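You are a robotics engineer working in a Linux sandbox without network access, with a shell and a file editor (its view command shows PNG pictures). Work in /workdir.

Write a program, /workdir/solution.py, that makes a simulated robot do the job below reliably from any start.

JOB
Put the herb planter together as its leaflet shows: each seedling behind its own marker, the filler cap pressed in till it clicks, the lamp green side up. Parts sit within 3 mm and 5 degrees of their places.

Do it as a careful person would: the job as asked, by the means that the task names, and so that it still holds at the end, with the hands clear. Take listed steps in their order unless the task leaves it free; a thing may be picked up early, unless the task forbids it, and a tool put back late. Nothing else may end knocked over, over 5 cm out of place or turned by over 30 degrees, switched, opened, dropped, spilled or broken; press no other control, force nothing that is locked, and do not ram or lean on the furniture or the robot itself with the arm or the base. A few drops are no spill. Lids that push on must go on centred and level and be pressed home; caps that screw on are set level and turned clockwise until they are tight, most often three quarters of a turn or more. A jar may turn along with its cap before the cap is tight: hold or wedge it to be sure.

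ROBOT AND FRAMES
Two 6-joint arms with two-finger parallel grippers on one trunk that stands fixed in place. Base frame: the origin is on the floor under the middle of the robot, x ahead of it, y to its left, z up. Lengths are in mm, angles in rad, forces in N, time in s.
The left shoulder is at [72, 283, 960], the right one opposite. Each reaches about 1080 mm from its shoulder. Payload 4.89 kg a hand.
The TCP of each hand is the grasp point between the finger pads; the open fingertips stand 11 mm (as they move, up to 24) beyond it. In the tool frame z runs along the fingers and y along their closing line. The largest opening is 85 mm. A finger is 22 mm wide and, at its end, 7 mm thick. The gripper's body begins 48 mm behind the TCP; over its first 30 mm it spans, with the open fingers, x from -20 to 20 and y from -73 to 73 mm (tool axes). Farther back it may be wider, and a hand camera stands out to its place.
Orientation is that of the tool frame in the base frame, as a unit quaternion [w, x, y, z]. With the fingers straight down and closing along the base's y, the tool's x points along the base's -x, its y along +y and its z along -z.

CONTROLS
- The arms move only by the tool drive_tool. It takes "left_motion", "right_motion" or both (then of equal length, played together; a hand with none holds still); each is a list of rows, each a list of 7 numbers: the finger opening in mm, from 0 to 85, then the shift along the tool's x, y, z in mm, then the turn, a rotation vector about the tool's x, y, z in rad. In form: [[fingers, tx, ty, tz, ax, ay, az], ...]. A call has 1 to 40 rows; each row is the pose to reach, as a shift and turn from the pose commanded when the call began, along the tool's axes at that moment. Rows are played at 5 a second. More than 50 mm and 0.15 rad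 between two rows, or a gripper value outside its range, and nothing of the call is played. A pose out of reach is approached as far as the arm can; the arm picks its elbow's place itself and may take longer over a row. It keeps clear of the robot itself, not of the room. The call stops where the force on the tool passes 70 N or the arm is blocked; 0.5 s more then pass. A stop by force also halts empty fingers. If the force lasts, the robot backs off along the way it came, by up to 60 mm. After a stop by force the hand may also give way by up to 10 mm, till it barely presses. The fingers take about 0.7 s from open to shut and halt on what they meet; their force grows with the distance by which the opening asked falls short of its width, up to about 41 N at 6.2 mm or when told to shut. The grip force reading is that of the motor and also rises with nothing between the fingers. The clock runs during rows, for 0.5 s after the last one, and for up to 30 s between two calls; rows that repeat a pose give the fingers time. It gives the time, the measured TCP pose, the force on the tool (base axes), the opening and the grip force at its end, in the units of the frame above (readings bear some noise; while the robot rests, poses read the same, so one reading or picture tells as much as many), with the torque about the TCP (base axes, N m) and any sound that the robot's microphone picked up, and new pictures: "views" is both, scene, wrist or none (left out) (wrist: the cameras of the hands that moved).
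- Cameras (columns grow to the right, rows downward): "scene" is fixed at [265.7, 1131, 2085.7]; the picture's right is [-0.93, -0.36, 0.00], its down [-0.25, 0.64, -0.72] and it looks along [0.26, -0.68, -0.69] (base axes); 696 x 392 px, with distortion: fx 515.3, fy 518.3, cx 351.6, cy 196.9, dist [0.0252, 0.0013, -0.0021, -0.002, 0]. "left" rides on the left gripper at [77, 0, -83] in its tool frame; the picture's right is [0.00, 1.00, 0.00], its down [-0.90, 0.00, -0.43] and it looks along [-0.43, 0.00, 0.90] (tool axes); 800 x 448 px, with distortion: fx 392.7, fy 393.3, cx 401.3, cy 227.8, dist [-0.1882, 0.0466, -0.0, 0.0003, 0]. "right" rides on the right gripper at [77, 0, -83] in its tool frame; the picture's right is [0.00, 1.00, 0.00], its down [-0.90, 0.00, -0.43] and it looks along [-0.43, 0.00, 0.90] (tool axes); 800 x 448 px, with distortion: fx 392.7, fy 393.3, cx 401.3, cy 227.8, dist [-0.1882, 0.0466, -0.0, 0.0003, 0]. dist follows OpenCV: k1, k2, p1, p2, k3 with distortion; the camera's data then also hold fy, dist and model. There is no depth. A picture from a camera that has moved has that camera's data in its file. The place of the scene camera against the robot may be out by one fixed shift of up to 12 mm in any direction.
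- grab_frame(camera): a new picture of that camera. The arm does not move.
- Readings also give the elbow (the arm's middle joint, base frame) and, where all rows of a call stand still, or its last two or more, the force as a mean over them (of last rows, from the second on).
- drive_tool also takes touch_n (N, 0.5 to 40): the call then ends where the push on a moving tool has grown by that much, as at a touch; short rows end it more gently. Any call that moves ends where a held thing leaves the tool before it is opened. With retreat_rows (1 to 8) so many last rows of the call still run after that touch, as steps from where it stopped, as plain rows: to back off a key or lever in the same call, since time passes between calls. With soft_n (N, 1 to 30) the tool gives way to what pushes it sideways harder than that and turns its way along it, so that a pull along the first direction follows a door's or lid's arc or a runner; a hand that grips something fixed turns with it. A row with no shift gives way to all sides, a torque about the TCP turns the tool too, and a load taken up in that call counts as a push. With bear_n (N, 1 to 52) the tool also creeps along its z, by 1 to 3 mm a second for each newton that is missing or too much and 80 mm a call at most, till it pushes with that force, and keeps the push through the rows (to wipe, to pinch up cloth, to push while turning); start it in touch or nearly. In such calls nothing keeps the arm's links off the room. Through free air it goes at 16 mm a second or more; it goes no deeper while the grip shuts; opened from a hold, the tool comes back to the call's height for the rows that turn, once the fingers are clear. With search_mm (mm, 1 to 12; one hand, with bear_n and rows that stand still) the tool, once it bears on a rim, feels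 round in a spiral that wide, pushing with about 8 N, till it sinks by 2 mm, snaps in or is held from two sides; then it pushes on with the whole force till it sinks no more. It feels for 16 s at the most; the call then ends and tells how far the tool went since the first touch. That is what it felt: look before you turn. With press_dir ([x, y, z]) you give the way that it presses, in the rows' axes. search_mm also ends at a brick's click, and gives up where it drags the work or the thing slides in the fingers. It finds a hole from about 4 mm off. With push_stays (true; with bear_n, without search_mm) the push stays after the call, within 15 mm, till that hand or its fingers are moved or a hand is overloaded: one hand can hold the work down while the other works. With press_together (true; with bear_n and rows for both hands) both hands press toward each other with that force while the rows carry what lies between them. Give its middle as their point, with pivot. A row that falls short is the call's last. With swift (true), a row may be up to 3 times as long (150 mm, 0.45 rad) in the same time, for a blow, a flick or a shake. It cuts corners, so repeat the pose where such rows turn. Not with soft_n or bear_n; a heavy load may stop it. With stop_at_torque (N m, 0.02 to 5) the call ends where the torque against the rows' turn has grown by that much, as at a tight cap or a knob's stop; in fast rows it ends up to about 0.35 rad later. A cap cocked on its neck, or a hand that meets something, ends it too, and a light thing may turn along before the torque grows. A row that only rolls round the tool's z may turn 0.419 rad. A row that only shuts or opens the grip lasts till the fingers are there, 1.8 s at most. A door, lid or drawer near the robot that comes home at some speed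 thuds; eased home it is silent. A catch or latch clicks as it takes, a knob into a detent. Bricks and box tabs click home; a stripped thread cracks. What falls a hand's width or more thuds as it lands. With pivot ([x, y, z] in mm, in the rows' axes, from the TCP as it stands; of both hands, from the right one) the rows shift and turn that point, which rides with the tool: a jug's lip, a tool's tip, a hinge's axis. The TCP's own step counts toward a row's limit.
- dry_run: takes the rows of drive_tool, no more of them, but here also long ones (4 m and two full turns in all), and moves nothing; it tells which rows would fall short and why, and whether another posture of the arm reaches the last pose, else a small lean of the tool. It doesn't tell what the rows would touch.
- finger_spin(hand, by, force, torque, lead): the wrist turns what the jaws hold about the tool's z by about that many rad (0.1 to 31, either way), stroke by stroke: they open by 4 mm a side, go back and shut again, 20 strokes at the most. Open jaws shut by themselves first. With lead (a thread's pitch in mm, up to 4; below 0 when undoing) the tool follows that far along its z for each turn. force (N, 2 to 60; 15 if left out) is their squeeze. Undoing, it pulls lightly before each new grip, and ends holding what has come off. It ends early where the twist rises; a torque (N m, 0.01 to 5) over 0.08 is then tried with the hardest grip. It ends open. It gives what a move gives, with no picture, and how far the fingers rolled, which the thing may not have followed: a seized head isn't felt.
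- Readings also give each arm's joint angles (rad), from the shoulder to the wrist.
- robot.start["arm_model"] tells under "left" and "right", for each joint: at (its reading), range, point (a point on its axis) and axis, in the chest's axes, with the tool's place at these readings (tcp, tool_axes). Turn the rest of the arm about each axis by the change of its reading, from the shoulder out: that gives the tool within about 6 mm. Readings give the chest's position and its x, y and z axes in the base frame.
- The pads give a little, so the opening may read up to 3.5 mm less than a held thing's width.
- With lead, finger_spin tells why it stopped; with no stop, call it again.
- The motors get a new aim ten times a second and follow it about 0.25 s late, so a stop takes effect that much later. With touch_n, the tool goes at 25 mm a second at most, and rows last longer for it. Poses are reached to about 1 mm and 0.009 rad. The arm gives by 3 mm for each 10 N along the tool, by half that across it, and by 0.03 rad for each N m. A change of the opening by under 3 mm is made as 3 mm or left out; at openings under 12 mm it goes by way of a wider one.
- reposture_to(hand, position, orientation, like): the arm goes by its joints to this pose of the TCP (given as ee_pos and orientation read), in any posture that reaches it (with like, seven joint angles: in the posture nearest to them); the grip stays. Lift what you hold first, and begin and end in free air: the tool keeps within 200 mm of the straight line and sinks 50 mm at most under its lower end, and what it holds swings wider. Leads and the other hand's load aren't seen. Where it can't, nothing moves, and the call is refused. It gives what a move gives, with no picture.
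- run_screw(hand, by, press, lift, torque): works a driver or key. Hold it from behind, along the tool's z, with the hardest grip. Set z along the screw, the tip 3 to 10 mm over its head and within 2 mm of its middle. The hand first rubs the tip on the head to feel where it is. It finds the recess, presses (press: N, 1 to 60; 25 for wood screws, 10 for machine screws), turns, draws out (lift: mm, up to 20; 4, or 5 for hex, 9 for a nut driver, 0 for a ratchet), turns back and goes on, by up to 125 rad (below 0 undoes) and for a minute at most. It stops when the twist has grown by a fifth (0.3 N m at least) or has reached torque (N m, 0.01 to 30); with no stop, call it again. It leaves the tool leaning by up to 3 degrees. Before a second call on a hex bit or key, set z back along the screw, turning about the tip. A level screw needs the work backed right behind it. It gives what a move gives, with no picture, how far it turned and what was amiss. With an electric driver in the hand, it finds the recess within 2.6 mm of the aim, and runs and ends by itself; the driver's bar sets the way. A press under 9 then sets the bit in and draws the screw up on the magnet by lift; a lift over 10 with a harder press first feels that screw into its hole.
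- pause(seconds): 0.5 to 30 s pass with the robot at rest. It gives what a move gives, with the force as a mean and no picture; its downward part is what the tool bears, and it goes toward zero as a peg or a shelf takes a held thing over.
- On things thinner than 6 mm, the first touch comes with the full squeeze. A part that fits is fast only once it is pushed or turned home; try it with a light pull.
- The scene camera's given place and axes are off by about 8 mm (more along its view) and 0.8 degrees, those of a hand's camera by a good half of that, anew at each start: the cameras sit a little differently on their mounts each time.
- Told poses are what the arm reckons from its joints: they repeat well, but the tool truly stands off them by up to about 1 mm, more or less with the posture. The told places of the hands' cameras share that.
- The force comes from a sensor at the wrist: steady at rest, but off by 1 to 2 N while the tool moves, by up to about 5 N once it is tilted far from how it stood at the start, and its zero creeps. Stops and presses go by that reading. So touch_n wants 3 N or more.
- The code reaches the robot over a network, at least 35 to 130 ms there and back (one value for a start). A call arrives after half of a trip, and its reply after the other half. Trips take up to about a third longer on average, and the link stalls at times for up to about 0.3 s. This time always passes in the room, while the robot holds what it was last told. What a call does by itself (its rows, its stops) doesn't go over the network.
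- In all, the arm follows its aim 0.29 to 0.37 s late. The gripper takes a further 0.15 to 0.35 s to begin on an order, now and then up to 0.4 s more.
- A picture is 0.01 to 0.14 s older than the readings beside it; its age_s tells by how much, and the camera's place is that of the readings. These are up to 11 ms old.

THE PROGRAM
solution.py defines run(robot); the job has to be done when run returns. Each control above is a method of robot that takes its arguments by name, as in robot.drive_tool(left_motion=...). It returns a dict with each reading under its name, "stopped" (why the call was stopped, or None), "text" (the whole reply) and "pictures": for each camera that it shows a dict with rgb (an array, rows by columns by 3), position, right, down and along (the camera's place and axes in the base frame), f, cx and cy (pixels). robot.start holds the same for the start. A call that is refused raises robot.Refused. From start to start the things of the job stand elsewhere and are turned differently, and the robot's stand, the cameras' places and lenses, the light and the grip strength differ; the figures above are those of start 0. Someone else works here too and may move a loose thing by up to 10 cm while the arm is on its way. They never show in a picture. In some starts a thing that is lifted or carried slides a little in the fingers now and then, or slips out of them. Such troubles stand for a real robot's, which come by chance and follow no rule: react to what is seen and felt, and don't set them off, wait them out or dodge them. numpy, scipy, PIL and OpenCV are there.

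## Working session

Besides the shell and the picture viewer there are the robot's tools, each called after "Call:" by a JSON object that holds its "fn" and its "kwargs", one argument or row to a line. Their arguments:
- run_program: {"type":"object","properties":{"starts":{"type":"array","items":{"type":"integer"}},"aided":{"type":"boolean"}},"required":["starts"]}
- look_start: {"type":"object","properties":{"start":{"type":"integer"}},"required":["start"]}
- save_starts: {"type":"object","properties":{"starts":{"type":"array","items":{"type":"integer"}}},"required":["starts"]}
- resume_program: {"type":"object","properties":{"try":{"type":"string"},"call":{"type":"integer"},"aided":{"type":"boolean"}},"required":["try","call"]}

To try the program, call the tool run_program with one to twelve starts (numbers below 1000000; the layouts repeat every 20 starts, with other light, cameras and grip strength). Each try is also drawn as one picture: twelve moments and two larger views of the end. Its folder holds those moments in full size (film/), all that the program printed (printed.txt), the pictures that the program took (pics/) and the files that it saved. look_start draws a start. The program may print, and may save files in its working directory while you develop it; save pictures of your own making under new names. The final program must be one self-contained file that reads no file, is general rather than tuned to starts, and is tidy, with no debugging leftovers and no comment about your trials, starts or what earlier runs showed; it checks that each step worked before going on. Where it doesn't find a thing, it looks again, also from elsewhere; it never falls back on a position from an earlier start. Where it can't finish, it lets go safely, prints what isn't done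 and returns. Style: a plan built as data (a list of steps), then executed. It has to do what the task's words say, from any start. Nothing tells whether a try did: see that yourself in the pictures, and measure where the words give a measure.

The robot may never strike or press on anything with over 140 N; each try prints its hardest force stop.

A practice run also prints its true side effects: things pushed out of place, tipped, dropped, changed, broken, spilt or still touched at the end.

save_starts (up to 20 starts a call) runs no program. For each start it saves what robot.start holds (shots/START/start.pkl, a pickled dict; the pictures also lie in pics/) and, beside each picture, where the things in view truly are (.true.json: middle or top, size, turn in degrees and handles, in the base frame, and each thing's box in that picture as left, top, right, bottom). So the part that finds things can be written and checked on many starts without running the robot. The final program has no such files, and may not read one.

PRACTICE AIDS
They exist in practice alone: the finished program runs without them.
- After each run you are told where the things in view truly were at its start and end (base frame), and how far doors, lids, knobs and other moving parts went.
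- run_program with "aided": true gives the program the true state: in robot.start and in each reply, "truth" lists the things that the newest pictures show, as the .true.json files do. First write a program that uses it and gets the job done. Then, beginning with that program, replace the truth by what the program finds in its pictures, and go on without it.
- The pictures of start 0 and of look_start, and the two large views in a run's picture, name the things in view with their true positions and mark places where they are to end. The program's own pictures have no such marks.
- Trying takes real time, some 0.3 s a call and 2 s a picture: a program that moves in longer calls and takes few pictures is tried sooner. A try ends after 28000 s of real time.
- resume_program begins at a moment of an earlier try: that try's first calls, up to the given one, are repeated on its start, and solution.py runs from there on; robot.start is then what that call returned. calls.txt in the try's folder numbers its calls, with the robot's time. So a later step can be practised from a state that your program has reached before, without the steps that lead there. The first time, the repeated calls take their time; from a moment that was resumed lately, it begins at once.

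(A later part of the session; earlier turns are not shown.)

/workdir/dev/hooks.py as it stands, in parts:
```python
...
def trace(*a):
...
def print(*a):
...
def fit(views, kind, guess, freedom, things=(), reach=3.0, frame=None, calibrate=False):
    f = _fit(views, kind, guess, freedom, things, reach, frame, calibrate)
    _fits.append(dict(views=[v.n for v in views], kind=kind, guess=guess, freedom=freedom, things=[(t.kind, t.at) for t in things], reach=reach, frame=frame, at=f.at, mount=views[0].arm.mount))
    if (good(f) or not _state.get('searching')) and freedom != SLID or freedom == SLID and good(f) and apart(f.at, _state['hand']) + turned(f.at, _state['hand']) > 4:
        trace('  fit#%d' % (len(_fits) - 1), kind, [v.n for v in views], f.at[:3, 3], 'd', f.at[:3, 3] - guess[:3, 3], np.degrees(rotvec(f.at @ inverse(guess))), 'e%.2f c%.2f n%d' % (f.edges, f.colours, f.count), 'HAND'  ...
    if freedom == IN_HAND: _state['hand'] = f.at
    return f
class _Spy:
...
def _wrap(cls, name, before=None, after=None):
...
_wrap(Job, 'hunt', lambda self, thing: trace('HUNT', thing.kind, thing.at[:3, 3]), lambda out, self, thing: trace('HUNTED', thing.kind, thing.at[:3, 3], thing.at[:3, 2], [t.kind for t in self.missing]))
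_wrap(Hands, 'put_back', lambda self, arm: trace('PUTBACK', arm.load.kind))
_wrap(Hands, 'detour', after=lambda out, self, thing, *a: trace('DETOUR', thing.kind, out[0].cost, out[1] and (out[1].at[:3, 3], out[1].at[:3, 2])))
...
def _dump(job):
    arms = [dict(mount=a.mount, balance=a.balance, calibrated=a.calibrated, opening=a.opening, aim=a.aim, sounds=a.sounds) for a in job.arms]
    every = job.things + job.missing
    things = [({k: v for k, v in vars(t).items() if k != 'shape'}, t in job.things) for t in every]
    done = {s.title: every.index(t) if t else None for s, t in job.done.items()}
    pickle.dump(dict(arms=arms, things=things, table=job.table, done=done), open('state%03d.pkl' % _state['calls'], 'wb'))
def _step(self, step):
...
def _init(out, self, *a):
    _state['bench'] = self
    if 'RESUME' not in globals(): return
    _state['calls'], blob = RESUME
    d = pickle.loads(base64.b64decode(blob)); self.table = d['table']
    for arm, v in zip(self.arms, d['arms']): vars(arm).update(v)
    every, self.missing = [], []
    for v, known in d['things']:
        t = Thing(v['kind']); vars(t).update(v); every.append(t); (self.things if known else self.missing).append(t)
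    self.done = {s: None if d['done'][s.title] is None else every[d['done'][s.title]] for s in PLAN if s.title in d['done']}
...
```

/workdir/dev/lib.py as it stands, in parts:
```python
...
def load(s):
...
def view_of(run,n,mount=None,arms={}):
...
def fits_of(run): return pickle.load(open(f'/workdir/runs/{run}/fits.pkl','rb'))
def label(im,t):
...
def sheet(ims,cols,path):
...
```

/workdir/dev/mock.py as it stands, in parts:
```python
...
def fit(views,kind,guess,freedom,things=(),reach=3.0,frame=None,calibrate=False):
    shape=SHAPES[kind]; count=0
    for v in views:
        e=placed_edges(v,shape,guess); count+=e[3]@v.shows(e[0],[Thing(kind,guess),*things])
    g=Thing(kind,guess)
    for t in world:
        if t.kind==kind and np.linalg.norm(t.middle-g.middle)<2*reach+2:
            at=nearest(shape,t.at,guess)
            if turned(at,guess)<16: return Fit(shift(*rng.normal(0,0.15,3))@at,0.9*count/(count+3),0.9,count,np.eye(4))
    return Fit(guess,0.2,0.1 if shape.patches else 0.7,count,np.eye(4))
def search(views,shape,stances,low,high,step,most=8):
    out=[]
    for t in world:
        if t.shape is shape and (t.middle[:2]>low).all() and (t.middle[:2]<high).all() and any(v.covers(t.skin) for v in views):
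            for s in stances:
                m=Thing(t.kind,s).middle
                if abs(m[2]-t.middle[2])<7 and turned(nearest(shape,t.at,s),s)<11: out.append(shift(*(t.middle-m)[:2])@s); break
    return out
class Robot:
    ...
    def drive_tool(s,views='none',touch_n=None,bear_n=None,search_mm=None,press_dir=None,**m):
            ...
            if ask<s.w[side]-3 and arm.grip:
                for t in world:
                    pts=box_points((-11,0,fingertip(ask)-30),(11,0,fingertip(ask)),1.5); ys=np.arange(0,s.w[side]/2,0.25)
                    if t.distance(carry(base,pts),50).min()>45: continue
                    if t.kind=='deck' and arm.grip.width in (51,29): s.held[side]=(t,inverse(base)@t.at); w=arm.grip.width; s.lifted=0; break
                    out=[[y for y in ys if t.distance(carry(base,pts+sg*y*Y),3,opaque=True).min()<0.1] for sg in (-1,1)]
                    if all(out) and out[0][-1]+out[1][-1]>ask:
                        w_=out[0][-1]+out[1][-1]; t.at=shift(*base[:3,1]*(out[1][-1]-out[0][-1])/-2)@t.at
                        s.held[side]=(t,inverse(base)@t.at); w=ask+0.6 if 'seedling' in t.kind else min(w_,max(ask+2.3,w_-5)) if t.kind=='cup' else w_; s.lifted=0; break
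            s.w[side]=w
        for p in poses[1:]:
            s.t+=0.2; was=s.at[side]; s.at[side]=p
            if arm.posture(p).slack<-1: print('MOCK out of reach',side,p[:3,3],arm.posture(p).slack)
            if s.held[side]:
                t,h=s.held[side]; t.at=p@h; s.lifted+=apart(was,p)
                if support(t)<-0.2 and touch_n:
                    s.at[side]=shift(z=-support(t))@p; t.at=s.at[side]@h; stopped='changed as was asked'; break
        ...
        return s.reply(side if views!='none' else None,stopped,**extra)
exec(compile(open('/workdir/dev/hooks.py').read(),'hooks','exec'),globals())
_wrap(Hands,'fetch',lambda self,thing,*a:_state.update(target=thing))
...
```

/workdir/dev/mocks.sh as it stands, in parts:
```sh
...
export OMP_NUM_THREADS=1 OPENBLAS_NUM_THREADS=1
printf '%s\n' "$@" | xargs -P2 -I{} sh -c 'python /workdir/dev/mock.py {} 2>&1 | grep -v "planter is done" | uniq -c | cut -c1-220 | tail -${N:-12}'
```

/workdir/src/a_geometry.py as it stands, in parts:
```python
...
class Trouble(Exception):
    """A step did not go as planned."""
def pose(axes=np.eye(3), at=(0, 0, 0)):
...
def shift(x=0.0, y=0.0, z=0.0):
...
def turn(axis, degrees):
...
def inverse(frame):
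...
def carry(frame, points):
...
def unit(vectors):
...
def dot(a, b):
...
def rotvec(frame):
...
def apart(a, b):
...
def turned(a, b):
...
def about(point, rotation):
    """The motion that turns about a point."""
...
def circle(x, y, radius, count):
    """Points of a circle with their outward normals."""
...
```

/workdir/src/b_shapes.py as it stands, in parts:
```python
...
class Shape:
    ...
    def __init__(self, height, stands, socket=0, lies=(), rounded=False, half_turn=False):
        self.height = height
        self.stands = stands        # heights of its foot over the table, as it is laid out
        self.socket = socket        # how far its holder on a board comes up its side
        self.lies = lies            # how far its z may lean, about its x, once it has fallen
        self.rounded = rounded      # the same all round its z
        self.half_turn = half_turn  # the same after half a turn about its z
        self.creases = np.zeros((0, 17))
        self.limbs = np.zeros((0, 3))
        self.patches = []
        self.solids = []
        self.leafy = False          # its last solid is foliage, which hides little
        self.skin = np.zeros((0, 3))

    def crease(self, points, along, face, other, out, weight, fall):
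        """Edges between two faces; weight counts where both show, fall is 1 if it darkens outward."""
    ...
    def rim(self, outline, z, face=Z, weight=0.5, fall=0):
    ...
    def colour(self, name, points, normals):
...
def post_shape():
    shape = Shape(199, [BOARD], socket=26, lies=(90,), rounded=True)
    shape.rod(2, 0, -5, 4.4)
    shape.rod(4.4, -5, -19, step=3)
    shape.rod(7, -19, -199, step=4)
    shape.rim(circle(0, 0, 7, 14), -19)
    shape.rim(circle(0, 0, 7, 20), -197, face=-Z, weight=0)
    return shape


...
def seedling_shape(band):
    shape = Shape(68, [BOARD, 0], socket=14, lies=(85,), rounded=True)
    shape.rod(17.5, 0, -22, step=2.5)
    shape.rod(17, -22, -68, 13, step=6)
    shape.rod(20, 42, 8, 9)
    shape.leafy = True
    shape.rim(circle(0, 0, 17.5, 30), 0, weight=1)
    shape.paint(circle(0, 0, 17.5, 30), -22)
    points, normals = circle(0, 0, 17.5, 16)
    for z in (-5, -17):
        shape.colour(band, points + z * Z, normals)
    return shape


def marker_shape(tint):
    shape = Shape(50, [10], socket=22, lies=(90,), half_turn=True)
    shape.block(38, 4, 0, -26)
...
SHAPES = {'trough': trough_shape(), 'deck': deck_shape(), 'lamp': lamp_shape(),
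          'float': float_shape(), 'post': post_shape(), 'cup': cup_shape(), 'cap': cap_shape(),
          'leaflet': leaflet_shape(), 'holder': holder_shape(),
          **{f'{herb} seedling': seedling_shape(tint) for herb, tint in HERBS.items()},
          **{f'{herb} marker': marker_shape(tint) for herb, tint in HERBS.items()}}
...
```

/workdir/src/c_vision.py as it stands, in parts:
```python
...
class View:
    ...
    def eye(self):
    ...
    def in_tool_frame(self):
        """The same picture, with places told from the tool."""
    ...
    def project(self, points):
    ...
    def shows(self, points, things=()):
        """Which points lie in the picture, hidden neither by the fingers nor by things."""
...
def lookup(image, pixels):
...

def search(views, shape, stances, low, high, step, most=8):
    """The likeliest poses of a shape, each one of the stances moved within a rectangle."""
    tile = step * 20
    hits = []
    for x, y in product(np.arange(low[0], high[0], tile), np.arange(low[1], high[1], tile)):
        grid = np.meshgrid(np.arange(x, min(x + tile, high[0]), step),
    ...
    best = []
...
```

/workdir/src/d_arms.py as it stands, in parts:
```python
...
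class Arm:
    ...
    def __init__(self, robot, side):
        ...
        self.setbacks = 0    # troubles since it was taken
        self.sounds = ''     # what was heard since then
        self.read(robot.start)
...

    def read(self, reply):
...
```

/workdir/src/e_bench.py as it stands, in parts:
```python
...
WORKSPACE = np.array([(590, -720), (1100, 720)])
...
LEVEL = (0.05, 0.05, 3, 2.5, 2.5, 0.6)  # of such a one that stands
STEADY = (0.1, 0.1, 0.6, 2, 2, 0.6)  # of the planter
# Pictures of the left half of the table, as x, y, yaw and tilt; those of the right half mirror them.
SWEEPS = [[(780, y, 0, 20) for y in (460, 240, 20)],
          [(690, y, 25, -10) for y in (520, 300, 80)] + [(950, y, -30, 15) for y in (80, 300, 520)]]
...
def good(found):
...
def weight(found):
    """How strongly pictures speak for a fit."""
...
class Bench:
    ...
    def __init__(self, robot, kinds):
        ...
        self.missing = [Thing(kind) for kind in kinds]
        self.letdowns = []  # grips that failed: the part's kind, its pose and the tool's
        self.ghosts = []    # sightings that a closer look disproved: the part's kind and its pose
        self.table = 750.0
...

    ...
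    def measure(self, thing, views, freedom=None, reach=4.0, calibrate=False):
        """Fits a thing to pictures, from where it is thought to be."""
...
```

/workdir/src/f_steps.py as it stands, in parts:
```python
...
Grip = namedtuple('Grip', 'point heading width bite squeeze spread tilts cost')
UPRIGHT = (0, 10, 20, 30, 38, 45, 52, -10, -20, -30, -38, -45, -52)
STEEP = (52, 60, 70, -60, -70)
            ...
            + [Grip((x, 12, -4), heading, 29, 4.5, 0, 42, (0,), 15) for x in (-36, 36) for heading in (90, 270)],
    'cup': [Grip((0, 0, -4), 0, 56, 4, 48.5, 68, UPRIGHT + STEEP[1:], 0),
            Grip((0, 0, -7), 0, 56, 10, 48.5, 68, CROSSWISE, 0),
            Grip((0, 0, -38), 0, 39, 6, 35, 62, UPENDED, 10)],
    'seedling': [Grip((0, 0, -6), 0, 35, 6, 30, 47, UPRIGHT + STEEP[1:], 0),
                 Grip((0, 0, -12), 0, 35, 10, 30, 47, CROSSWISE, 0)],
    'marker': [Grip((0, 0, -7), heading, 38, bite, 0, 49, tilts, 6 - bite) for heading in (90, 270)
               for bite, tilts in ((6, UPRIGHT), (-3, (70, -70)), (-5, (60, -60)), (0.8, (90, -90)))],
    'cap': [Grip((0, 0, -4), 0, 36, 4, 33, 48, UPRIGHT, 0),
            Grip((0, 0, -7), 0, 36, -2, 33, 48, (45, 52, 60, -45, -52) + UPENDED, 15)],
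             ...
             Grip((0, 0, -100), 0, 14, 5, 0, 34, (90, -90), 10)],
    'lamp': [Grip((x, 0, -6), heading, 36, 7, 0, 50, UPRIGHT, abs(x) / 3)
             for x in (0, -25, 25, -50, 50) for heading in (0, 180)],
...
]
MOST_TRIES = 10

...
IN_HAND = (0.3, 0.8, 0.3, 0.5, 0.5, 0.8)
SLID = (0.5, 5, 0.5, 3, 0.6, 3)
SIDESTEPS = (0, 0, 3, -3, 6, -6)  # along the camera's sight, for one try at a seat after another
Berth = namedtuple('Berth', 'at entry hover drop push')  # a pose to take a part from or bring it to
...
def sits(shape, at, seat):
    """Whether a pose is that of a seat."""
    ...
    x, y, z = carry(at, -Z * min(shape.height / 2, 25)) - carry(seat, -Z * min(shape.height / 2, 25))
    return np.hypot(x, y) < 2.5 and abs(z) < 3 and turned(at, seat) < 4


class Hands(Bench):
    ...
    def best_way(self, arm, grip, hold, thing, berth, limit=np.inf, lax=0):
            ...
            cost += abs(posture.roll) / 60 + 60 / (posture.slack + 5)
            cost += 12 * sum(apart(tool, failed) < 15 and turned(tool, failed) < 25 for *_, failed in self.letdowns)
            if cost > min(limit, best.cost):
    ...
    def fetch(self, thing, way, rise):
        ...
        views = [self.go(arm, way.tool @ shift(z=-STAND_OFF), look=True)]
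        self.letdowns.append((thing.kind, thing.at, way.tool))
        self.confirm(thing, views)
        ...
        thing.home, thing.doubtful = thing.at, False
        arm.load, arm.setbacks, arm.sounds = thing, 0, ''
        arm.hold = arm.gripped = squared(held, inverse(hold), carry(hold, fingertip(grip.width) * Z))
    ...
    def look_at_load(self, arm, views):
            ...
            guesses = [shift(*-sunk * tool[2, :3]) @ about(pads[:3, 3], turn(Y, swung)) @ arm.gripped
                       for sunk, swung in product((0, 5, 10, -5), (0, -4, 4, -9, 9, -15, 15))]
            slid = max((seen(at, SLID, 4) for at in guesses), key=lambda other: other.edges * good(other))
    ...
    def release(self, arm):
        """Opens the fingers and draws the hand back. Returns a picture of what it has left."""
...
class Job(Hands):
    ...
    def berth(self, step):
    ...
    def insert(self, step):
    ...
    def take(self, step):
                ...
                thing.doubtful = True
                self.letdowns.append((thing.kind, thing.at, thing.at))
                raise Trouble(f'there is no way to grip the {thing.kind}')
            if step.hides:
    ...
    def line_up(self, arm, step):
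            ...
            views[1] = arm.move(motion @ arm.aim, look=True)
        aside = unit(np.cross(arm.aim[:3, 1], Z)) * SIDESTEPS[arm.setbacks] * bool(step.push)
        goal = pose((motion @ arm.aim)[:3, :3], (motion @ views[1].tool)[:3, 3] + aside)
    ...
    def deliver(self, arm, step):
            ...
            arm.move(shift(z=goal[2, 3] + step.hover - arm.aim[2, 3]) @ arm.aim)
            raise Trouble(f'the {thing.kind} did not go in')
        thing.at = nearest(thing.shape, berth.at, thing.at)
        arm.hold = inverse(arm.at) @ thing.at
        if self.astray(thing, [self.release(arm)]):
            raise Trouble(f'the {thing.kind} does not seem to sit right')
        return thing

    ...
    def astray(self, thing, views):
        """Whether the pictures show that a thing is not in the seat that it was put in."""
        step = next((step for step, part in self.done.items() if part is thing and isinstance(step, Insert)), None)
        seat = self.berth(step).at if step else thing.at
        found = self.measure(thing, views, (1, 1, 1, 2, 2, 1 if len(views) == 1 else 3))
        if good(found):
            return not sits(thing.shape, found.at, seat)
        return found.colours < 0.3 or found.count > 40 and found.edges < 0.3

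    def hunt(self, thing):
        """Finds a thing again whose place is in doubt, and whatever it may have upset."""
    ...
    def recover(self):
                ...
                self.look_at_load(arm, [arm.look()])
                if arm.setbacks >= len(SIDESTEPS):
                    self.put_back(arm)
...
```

```bash
cd /workdir && python - <<'E'
exec(open('/dev/stdin').read()) if 0 else None
def sub(p, pairs):
    s=open(p).read()
    for a,b in pairs:
        assert s.count(a)==1,(p,s.count(a),a)
        s=s.replace(a,b)
    open(p,'w').write(s)
open('dev/sub.py','w').write('''def sub(p, pairs):
    p='/workdir/'+p; s=open(p).read()
    for a,b in pairs:
        assert s.count(a)==1,(p,s.count(a),a)
        s=s.replace(a,b)
    open(p,'w').write(s)
''')
sub('src/b_shapes.py',[
('''        self.skin = np.zeros((0, 3))
''','''        self.skin = np.zeros((0, 3))
        self.speckles = None        # points and normals of a mottled surface, which has edges everywhere
'''),
('''        shape.colour(band, points + z * Z, normals)
    return shape
''','''        shape.colour(band, points + z * Z, normals)
    rings = [(z, *circle(0, 0, np.interp(z, (-68, -22), (13, 17.3)), 40)) for z in np.arange(-2, -54, -2)]
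    rings += [(0, circle(0, 0, radius, 30)[0], np.tile(Z, (30, 1))) for radius in (9, 12, 15)]
    shape.speckles = np.vstack([np.c_[points + z * Z, normals] for z, points, normals in rings])
    return shape
'''),
("shape.rim(circle(0, 0, 7, 20), -197","shape.rim(circle(0, 0, 7, 40), -197"),
])
sub('src/c_vision.py',[
('''def search(views, shape''','''def follow(first, views, shape, at, motions):
    """Of some motions, the one that takes a part's speckles from the first picture to the
    later ones, and how alike they then are."""
    points, normals = carry(at, shape.speckles[:, :3]), shape.speckles[:, 3:] @ at[:3, :3].T
    points = points[(dot(unit(first.eye[:3, 3] - points), normals) > 0.2) & first.shows(points)]
    moved = points @ motions[:, :3, :3].transpose(0, 2, 1) + motions[:, None, :3, 3]

    def pattern(view, places):
        light = np.log(view.smooth.mean(axis=2) + 15)
        return unit(lookup(cv2.GaussianBlur(light, (0, 0), 1.3) - cv2.GaussianBlur(light, (0, 0), 6),
                           view.project(places)))

    scores = np.mean([pattern(view, moved) @ pattern(first, points) for view in views], axis=0)
    return motions[scores.argmax()], scores.max()


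def search(views, shape'''),
])
E
cat > dev/t14.py <<'E'
from lib import *
import re
M=np.array([shift(x,0,z)@about((0,0,16),turn(Y,a)) for x in np.arange(-3,3.1,1) for z in np.arange(-14,12.1,1) for a in np.arange(-18,18.1,1.5)])
print(len(M))
for run in sys.argv[1:]:
    run='021_start'+run; F=fits_of(run); lines=open(f'/workdir/runs/{run}/trace.txt').read().split('FETCH')[1:]
    for l in lines:
        ks=[int(k) for k in re.findall(r'fit#(\d+) .*HAND',l)]
        if not ks or 'seedl' not in F[ks[0]]['kind']: continue
        f=F[ks[0]]; v0=view_of(run,f['views'][0],f['mount']); g=inverse(v0.tool)@f['guess']
        sq=pose(np.diag([1,v0.opening/35,1])); out=[]
        for k in ks[1:6]:
            v=view_of(run,F[k]['views'][0],f['mount']); t=time.time()
            m,s=follow(v0.in_tool_frame(),[v.in_tool_frame()],SHAPES[f['kind']],sq@g,M)
            out.append('v%d %.2f x%.0f z%.0f a%.1f'%(v.n,s,*(carry(m,(0,0,16))-(0,0,16))[[0,2]],np.degrees(rotvec(m)[1])))
        print(run[-3:],f['kind'][:4],v0.n,' | '.join(out),'%.2fs'%(time.time()-t))
E
cd dev; python t14.py 100 102 103 104 111 119
```

```text
4725
100 sage 94 v95 0.75 x0 z0 a0.0 0.24s
100 dill 99 v100 0.57 x-1 z2 a0.0 | v101 0.58 x-3 z-12 a6.0 | v102 0.55 x-3 z-12 a6.0 | v103 0.26 x-3 z10 a-16.5 | v104 0.26 x-3 z10 a-16.5 0.12s
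100 mint 108 v109 0.20 x3 z0 a10.5 | v110 0.25 x3 z-3 a10.5 | v111 0.17 x3 z7 a1.5 0.13s
102 sage 64 v65 0.50 x-1 z3 a-7.5 | v66 0.51 x-1 z3 a-7.5 | v67 0.63 x0 z2 a-7.5 | v68 0.46 x-3 z-14 a-6.0 | v69 0.56 x-3 z-14 a-6.0 0.21s
102 dill 75 v76 0.71 x0 z0 a0.0 | v77 0.72 x0 z0 a0.0 | v78 0.73 x0 z0 a0.0 | v79 0.72 x0 z0 a0.0 | v80 0.71 x-2 z-6 a6.0 0.12s
102 mint 88 v89 0.64 x0 z0 a0.0 0.13s
103 sage 79 v80 0.66 x0 z0 a0.0 | v81 0.65 x0 z0 a0.0 | v82 0.81 x0 z0 a0.0 | v83 0.68 x-3 z-10 a4.5 0.12s
103 sage 108 v109 0.89 x0 z0 a0.0 | v110 0.89 x0 z0 a0.0 | v114 0.88 x0 z0 a0.0 | v115 0.88 x0 z0 a0.0 | v119 0.87 x0 z0 a0.0 0.12s
103 sage 131  0.14s
103 sage 142 v143 0.89 x0 z0 a0.0 | v144 0.37 x-3 z-6 a7.5 0.10s
104 sage 52 v53 0.83 x0 z0 a0.0 0.13s
104 dill 60 v61 0.84 x0 z0 a0.0 | v62 0.84 x0 z0 a0.0 | v63 0.77 x0 z0 a0.0 | v64 0.53 x-2 z-13 a7.5 0.13s
111 sage 45 v46 0.83 x0 z0 a0.0 | v47 0.64 x-3 z-12 a6.0 0.12s
111 sage 72  0.14s
111 sage 79 v80 0.68 x0 z1 a1.5 | v81 0.68 x0 z1 a1.5 | v85 0.68 x0 z1 a1.5 | v86 0.20 x-2 z1 a18.0 0.13s
111 sage 93  0.15s
111 sage 104 v105 0.55 x0 z0 a0.0 | v106 0.53 x0 z0 a0.0 | v107 0.78 x0 z0 a0.0 | v108 0.80 x-1 z2 a0.0 | v109 0.80 x0 z0 a0.0 0.13s
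119 sage 54 v55 0.76 x0 z0 a0.0 | v56 0.77 x0 z0 a0.0 | v57 0.59 x0 z0 a0.0 | v58 0.49 x-1 z-9 a7.5 | v59 0.50 x-1 z-9 a7.5 0.13s
119 sage 68 v69 0.84 x0 z0 a0.0 | v70 0.85 x0 z0 a0.0 | v71 0.22 x-3 z7 a-7.5 0.12s
119 sage 78 v79 0.76 x-1 z1 a-1.5 | v80 0.21 x3 z3 a9.0 0.12s
```

```bash
cd /workdir/dev; grep -n -B12 "cup has slid" ../runs/021_start100/trace.txt ../runs/021_start119/trace.txt | grep -v "call " | cut -d: -f2- | cut -c1-190 | grep -E "HAND|FETCH|view|PRINT|DETOUR"; cat > crop.py <<'E'
from lib import *
ims=[]
for a in sys.argv[1:]:
    run,ns=a.split(':')
    for n in ns.split(','):
        im=view_of(run,int(n)).rec['picture']['rgb'][100:448,270:530,::-1]
        ims.append(label(cv2.resize(im,None,fx=1.5,fy=1.5,interpolation=cv2.INTER_CUBIC),run[-3:]+':'+n))
sheet(ims,min(4,len(ims)),'crop.png')
E
python crop.py 021_start100:108,109,99,100 021_start102:64,65 021_start100:120,121
```

```text
../runs/021_start100/trace.txt-299- 401.9  884   fit#363 cup [86] [652.53 -23.26 836.45] d [ 0.13  0.83 -1.98] [ 0.8  -0.55 -0.37] e0.73 c0.76 n64 HAND
../runs/021_start100/trace.txt-308- 402.5  897   fit#379 cup [87] [802.32  71.07 904.94] d [ 0.8  -0.84 -0.75] [0.39 0.01 0.  ] e0.57 c0.98 n64 HAND
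310: 402.7  897 PRINT net cup for the sage: the cup has slid in the fingers
../runs/021_start119/trace.txt-123- 165.0  296   fit#142 cup [37] [663.95 328.85 873.27] d [ 0.37  0.03 -0.67] [-0.1  -0.16 -0.  ] e0.55 c0.98 n67 HAND
../runs/021_start119/trace.txt-126- 165.6  303   fit#158 cup [38] [800.92 -22.07 903.74] d [ 0.37 -0.21 -0.9 ] [-0.04 -0.36 -0.  ] e0.55 c0.81 n67 HAND
129: 165.8  303 PRINT net cup for the mint: the cup has slid in the fingers
```

View /workdir/v/crop.png

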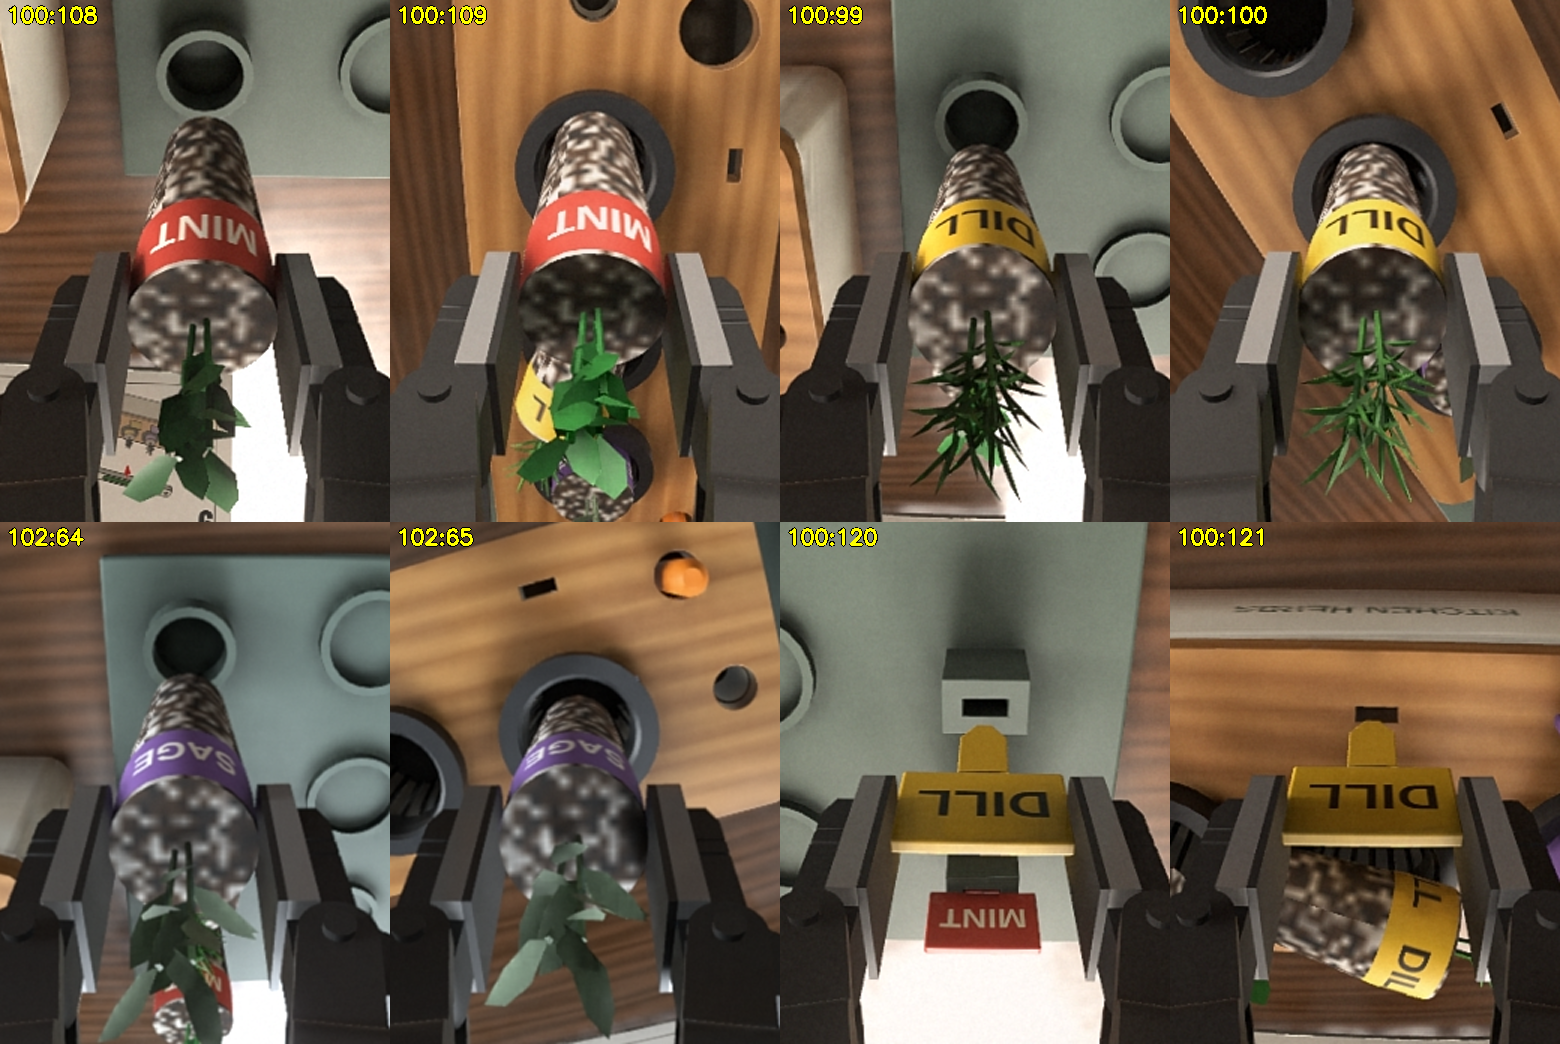

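```bash
cd /workdir && python - <<'E'
import sys,re; sys.path.insert(0,'dev')
from sub import sub
s=open('src/c_vision.py').read(); a=s.index('def follow('); b=s.index('def search('); open('src/c_vision.py','w').write(s[:a]+s[b:])
s=open('src/b_shapes.py').read(); s=''.join(l for l in s.splitlines(True) if 'speckles' not in l and 'rings' not in l); open('src/b_shapes.py','w').write(s)
sub('src/f_steps.py',[
("Grip((0, 0, -4), 0, 56, 4, 48.5, 68, UPRIGHT + STEEP[1:], 0),","Grip((0, 0, -5), 0, 56, 7, 48.5, 68, UPRIGHT + STEEP[1:], 0),"),
("Grip((0, 0, -6), 0, 35, 6, 30, 47, UPRIGHT + STEEP[1:], 0),","Grip((0, 0, -8), 0, 35, 7, 30, 47, UPRIGHT + STEEP[1:], 0),"),
("""heading, 38, bite, 0, 49, tilts, 6 - bite) for heading in (90, 270)
               for bite, tilts in ((6, UPRIGHT),""","""heading, 38, bite, 0, 49, tilts, 9 - bite) for heading in (90, 270)
               for bite, tilts in ((9, UPRIGHT),"""),
("Grip((0, 0, -4), 0, 36, 4, 33, 48, UPRIGHT, 0)","Grip((0, 0, -5), 0, 36, 4.5, 33, 48, UPRIGHT, 0)"),
("heading, 36, 7, 0, 50, UPRIGHT","heading, 36, 9, 0, 50, UPRIGHT"),
("product((0, 5, 10, -5), (0, -4, 4, -9, 9, -15, 15))","product((0, 4, 8, -5, -11), (0, -4, 4, -9, 9, -15, 15))"),
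("return np.hypot(x, y) < 2.5 and abs(z) < 3 and turned(at, seat) < 4","return np.hypot(x, y) < 3.2 and abs(z) < 3 and turned(at, seat) < 5"),
("for *_, failed in self.letdowns)","for failed in self.letdowns)"),
("self.letdowns.append((thing.kind, thing.at, way.tool))","self.letdowns.append(way.tool)"),
("""                self.letdowns.append((thing.kind, thing.at, thing.at))
""",""),
("arm.load, arm.setbacks, arm.sounds = thing, 0, ''","arm.load, arm.setbacks, arm.misses, arm.sounds = thing, 0, 0, ''"),
("SIDESTEPS[arm.setbacks] * bool(step.push)","SIDESTEPS[arm.misses] * bool(step.push)"),
("""            raise Trouble(f'the {thing.kind} did not go in')""","""            arm.misses += 1
            raise Trouble(f'the {thing.kind} did not go in')"""),
("""        if self.astray(thing, [self.release(arm)]):
            raise Trouble(f'the {thing.kind} does not seem to sit right')
""","""        found = self.measure(thing, [self.release(arm)], SEATED)
        if not (good(found) and weight(found) > 1.1 and sits(thing.shape, found.at, thing.at)):
            self.hunt(thing)
            if thing in self.missing or not sits(thing.shape, thing.at, self.berth(step).at):
                raise Trouble(f'the {thing.kind} does not sit right')
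"""),
("""        found = self.measure(thing, views, (1, 1, 1, 2, 2, 1 if len(views) == 1 else 3))
        if good(found):
            return not sits(thing.shape, found.at, seat)
        return found.colours < 0.3 or found.count > 40 and found.edges < 0.3
""","""        found = self.measure(thing, views, SEATED)
        if good(found):
            return not sits(thing.shape, found.at, seat)
        return found.colours < 0.3 or found.count > 40 and found.edges < 0.4
"""),
("""        step = next((step for step, part in self.done.items() if part is thing and isinstance(step, Insert)), None)
        seat = self.berth(step).at if step else thing.at
""","""        step = next(step for step, part in self.done.items() if part is thing and isinstance(step, Insert))
        seat = self.berth(step).at
"""),
("if arm.setbacks >= len(SIDESTEPS):","if arm.setbacks > 6 or arm.misses == len(SIDESTEPS):"),
("SIDESTEPS = (0, 0, 3, -3, 6, -6)","SIDESTEPS = (0, 0, 3, -3, 5.5, -5.5)"),
("MOST_TRIES = 10","MOST_TRIES = 12"),
])
sub('src/e_bench.py',[("""        self.letdowns = []  # grips that failed: the part's kind, its pose and the tool's
""","""        self.letdowns = []  # the tool's poses in grips that failed
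"""),
("""STEADY = (0.1, 0.1, 0.6, 2, 2, 0.6)  # of the planter
""","""STEADY = (0.1, 0.1, 0.6, 2, 2, 0.6)  # of the planter
SEATED = (1, 1, 1, 2, 2, 1.5)  # of a part that was put in
""")])
sub('src/d_arms.py',[("""        self.sounds = ''  ""","""        self.misses = 0      # how many of them were failures to get it in
        self.sounds = ''  """)])
sub('dev/mock.py',[("""    shape=SHAPES[kind]; count=0
""","""    shape=SHAPES[kind]; count=0
    if np.allclose(views[0].tool,np.eye(4)):
        tool=views[0].arm.at; S=np.diag([1,np.linalg.norm(guess[1,:3]),1,1]); g=inverse(S)@guess
        vs=[copy(v) for v in views]
        for v in vs: v.tool=tool
        f=_mockfit(vs,kind,tool@g,freedom,things,reach)
        return f._replace(at=inverse(tool)@f.at@inverse(g)@guess)
"""),
("def search(views,shape,stances","_mockfit=fit\ndef search(views,shape,stances"),
("min(w_,max(ask+2.3,w_-5))","min(w_,max(ask+3,w_-5))")])
sub('dev/hooks.py',[("""    if (good(f) or not _state.get('searching')) and freedom != SLID or freedom == SLID and good(f) and apart(f.at, _state['hand']) + turned(f.at, _state['hand']) > 4:
""","""    if (good(f) or not _state.get('searching')) and freedom != SLID:
"""),
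("""    if freedom == IN_HAND: _state['hand'] = f.at
""",""),
("""_wrap(Hands, 'put_back',""","""def _slid(out, self, arm, views):
    if arm.gripped is not _state['gripped']:
        m = arm.gripped @ inverse(_state['gripped']); trace('  SLIDE', arm.load.kind, carry(m, (0, 0, 12)) - (0, 0, 12), np.degrees(rotvec(m)))
_wrap(Hands, 'look_at_load', lambda self, arm, views: _state.update(gripped=arm.gripped), _slid)
_wrap(Hands, 'put_back',"""),
("dict(arms=arms, things=things, table=job.table, done=done)","dict(arms=arms, things=things, table=job.table, region=job.region, done=done)"),
("self.table = d['table']","self.table = d['table']; self.region = d.get('region', WORKSPACE)"),
])
E
cat dev/mocks.sh; time dev/mocks.sh "0" "3" "6" "9" "4" "14" 2>&1 | tail -30
```

```text
#!/bin/bash
# mocks.sh "args" "args" ...
export OMP_NUM_THREADS=1 OPENBLAS_NUM_THREADS=1
printf '%s\n' "$@" | xargs -P2 -I{} sh -c 'python /workdir/dev/mock.py {} 2>&1 | grep -v "planter is done" | uniq -c | cut -c1-220 | tail -${N:-12}'
      1 == ['3'] ok [] robot 623 s cpu 33 s calls 276 views 113
      1 == ['0'] ok [] robot 672 s cpu 42 s calls 293 views 120
      1 == ['6'] ok [] robot 598 s cpu 33 s calls 273 views 113
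      1 == ['9'] ok [] robot 621 s cpu 34 s calls 276 views 113
      1 == ['4'] ok [] robot 663 s cpu 45 s calls 291 views 120
      1 == ['14'] ok [] robot 622 s cpu 37 s calls 276 views 113
real	1m55.724s
user	3m46.201s
sys	0m1.011s
```

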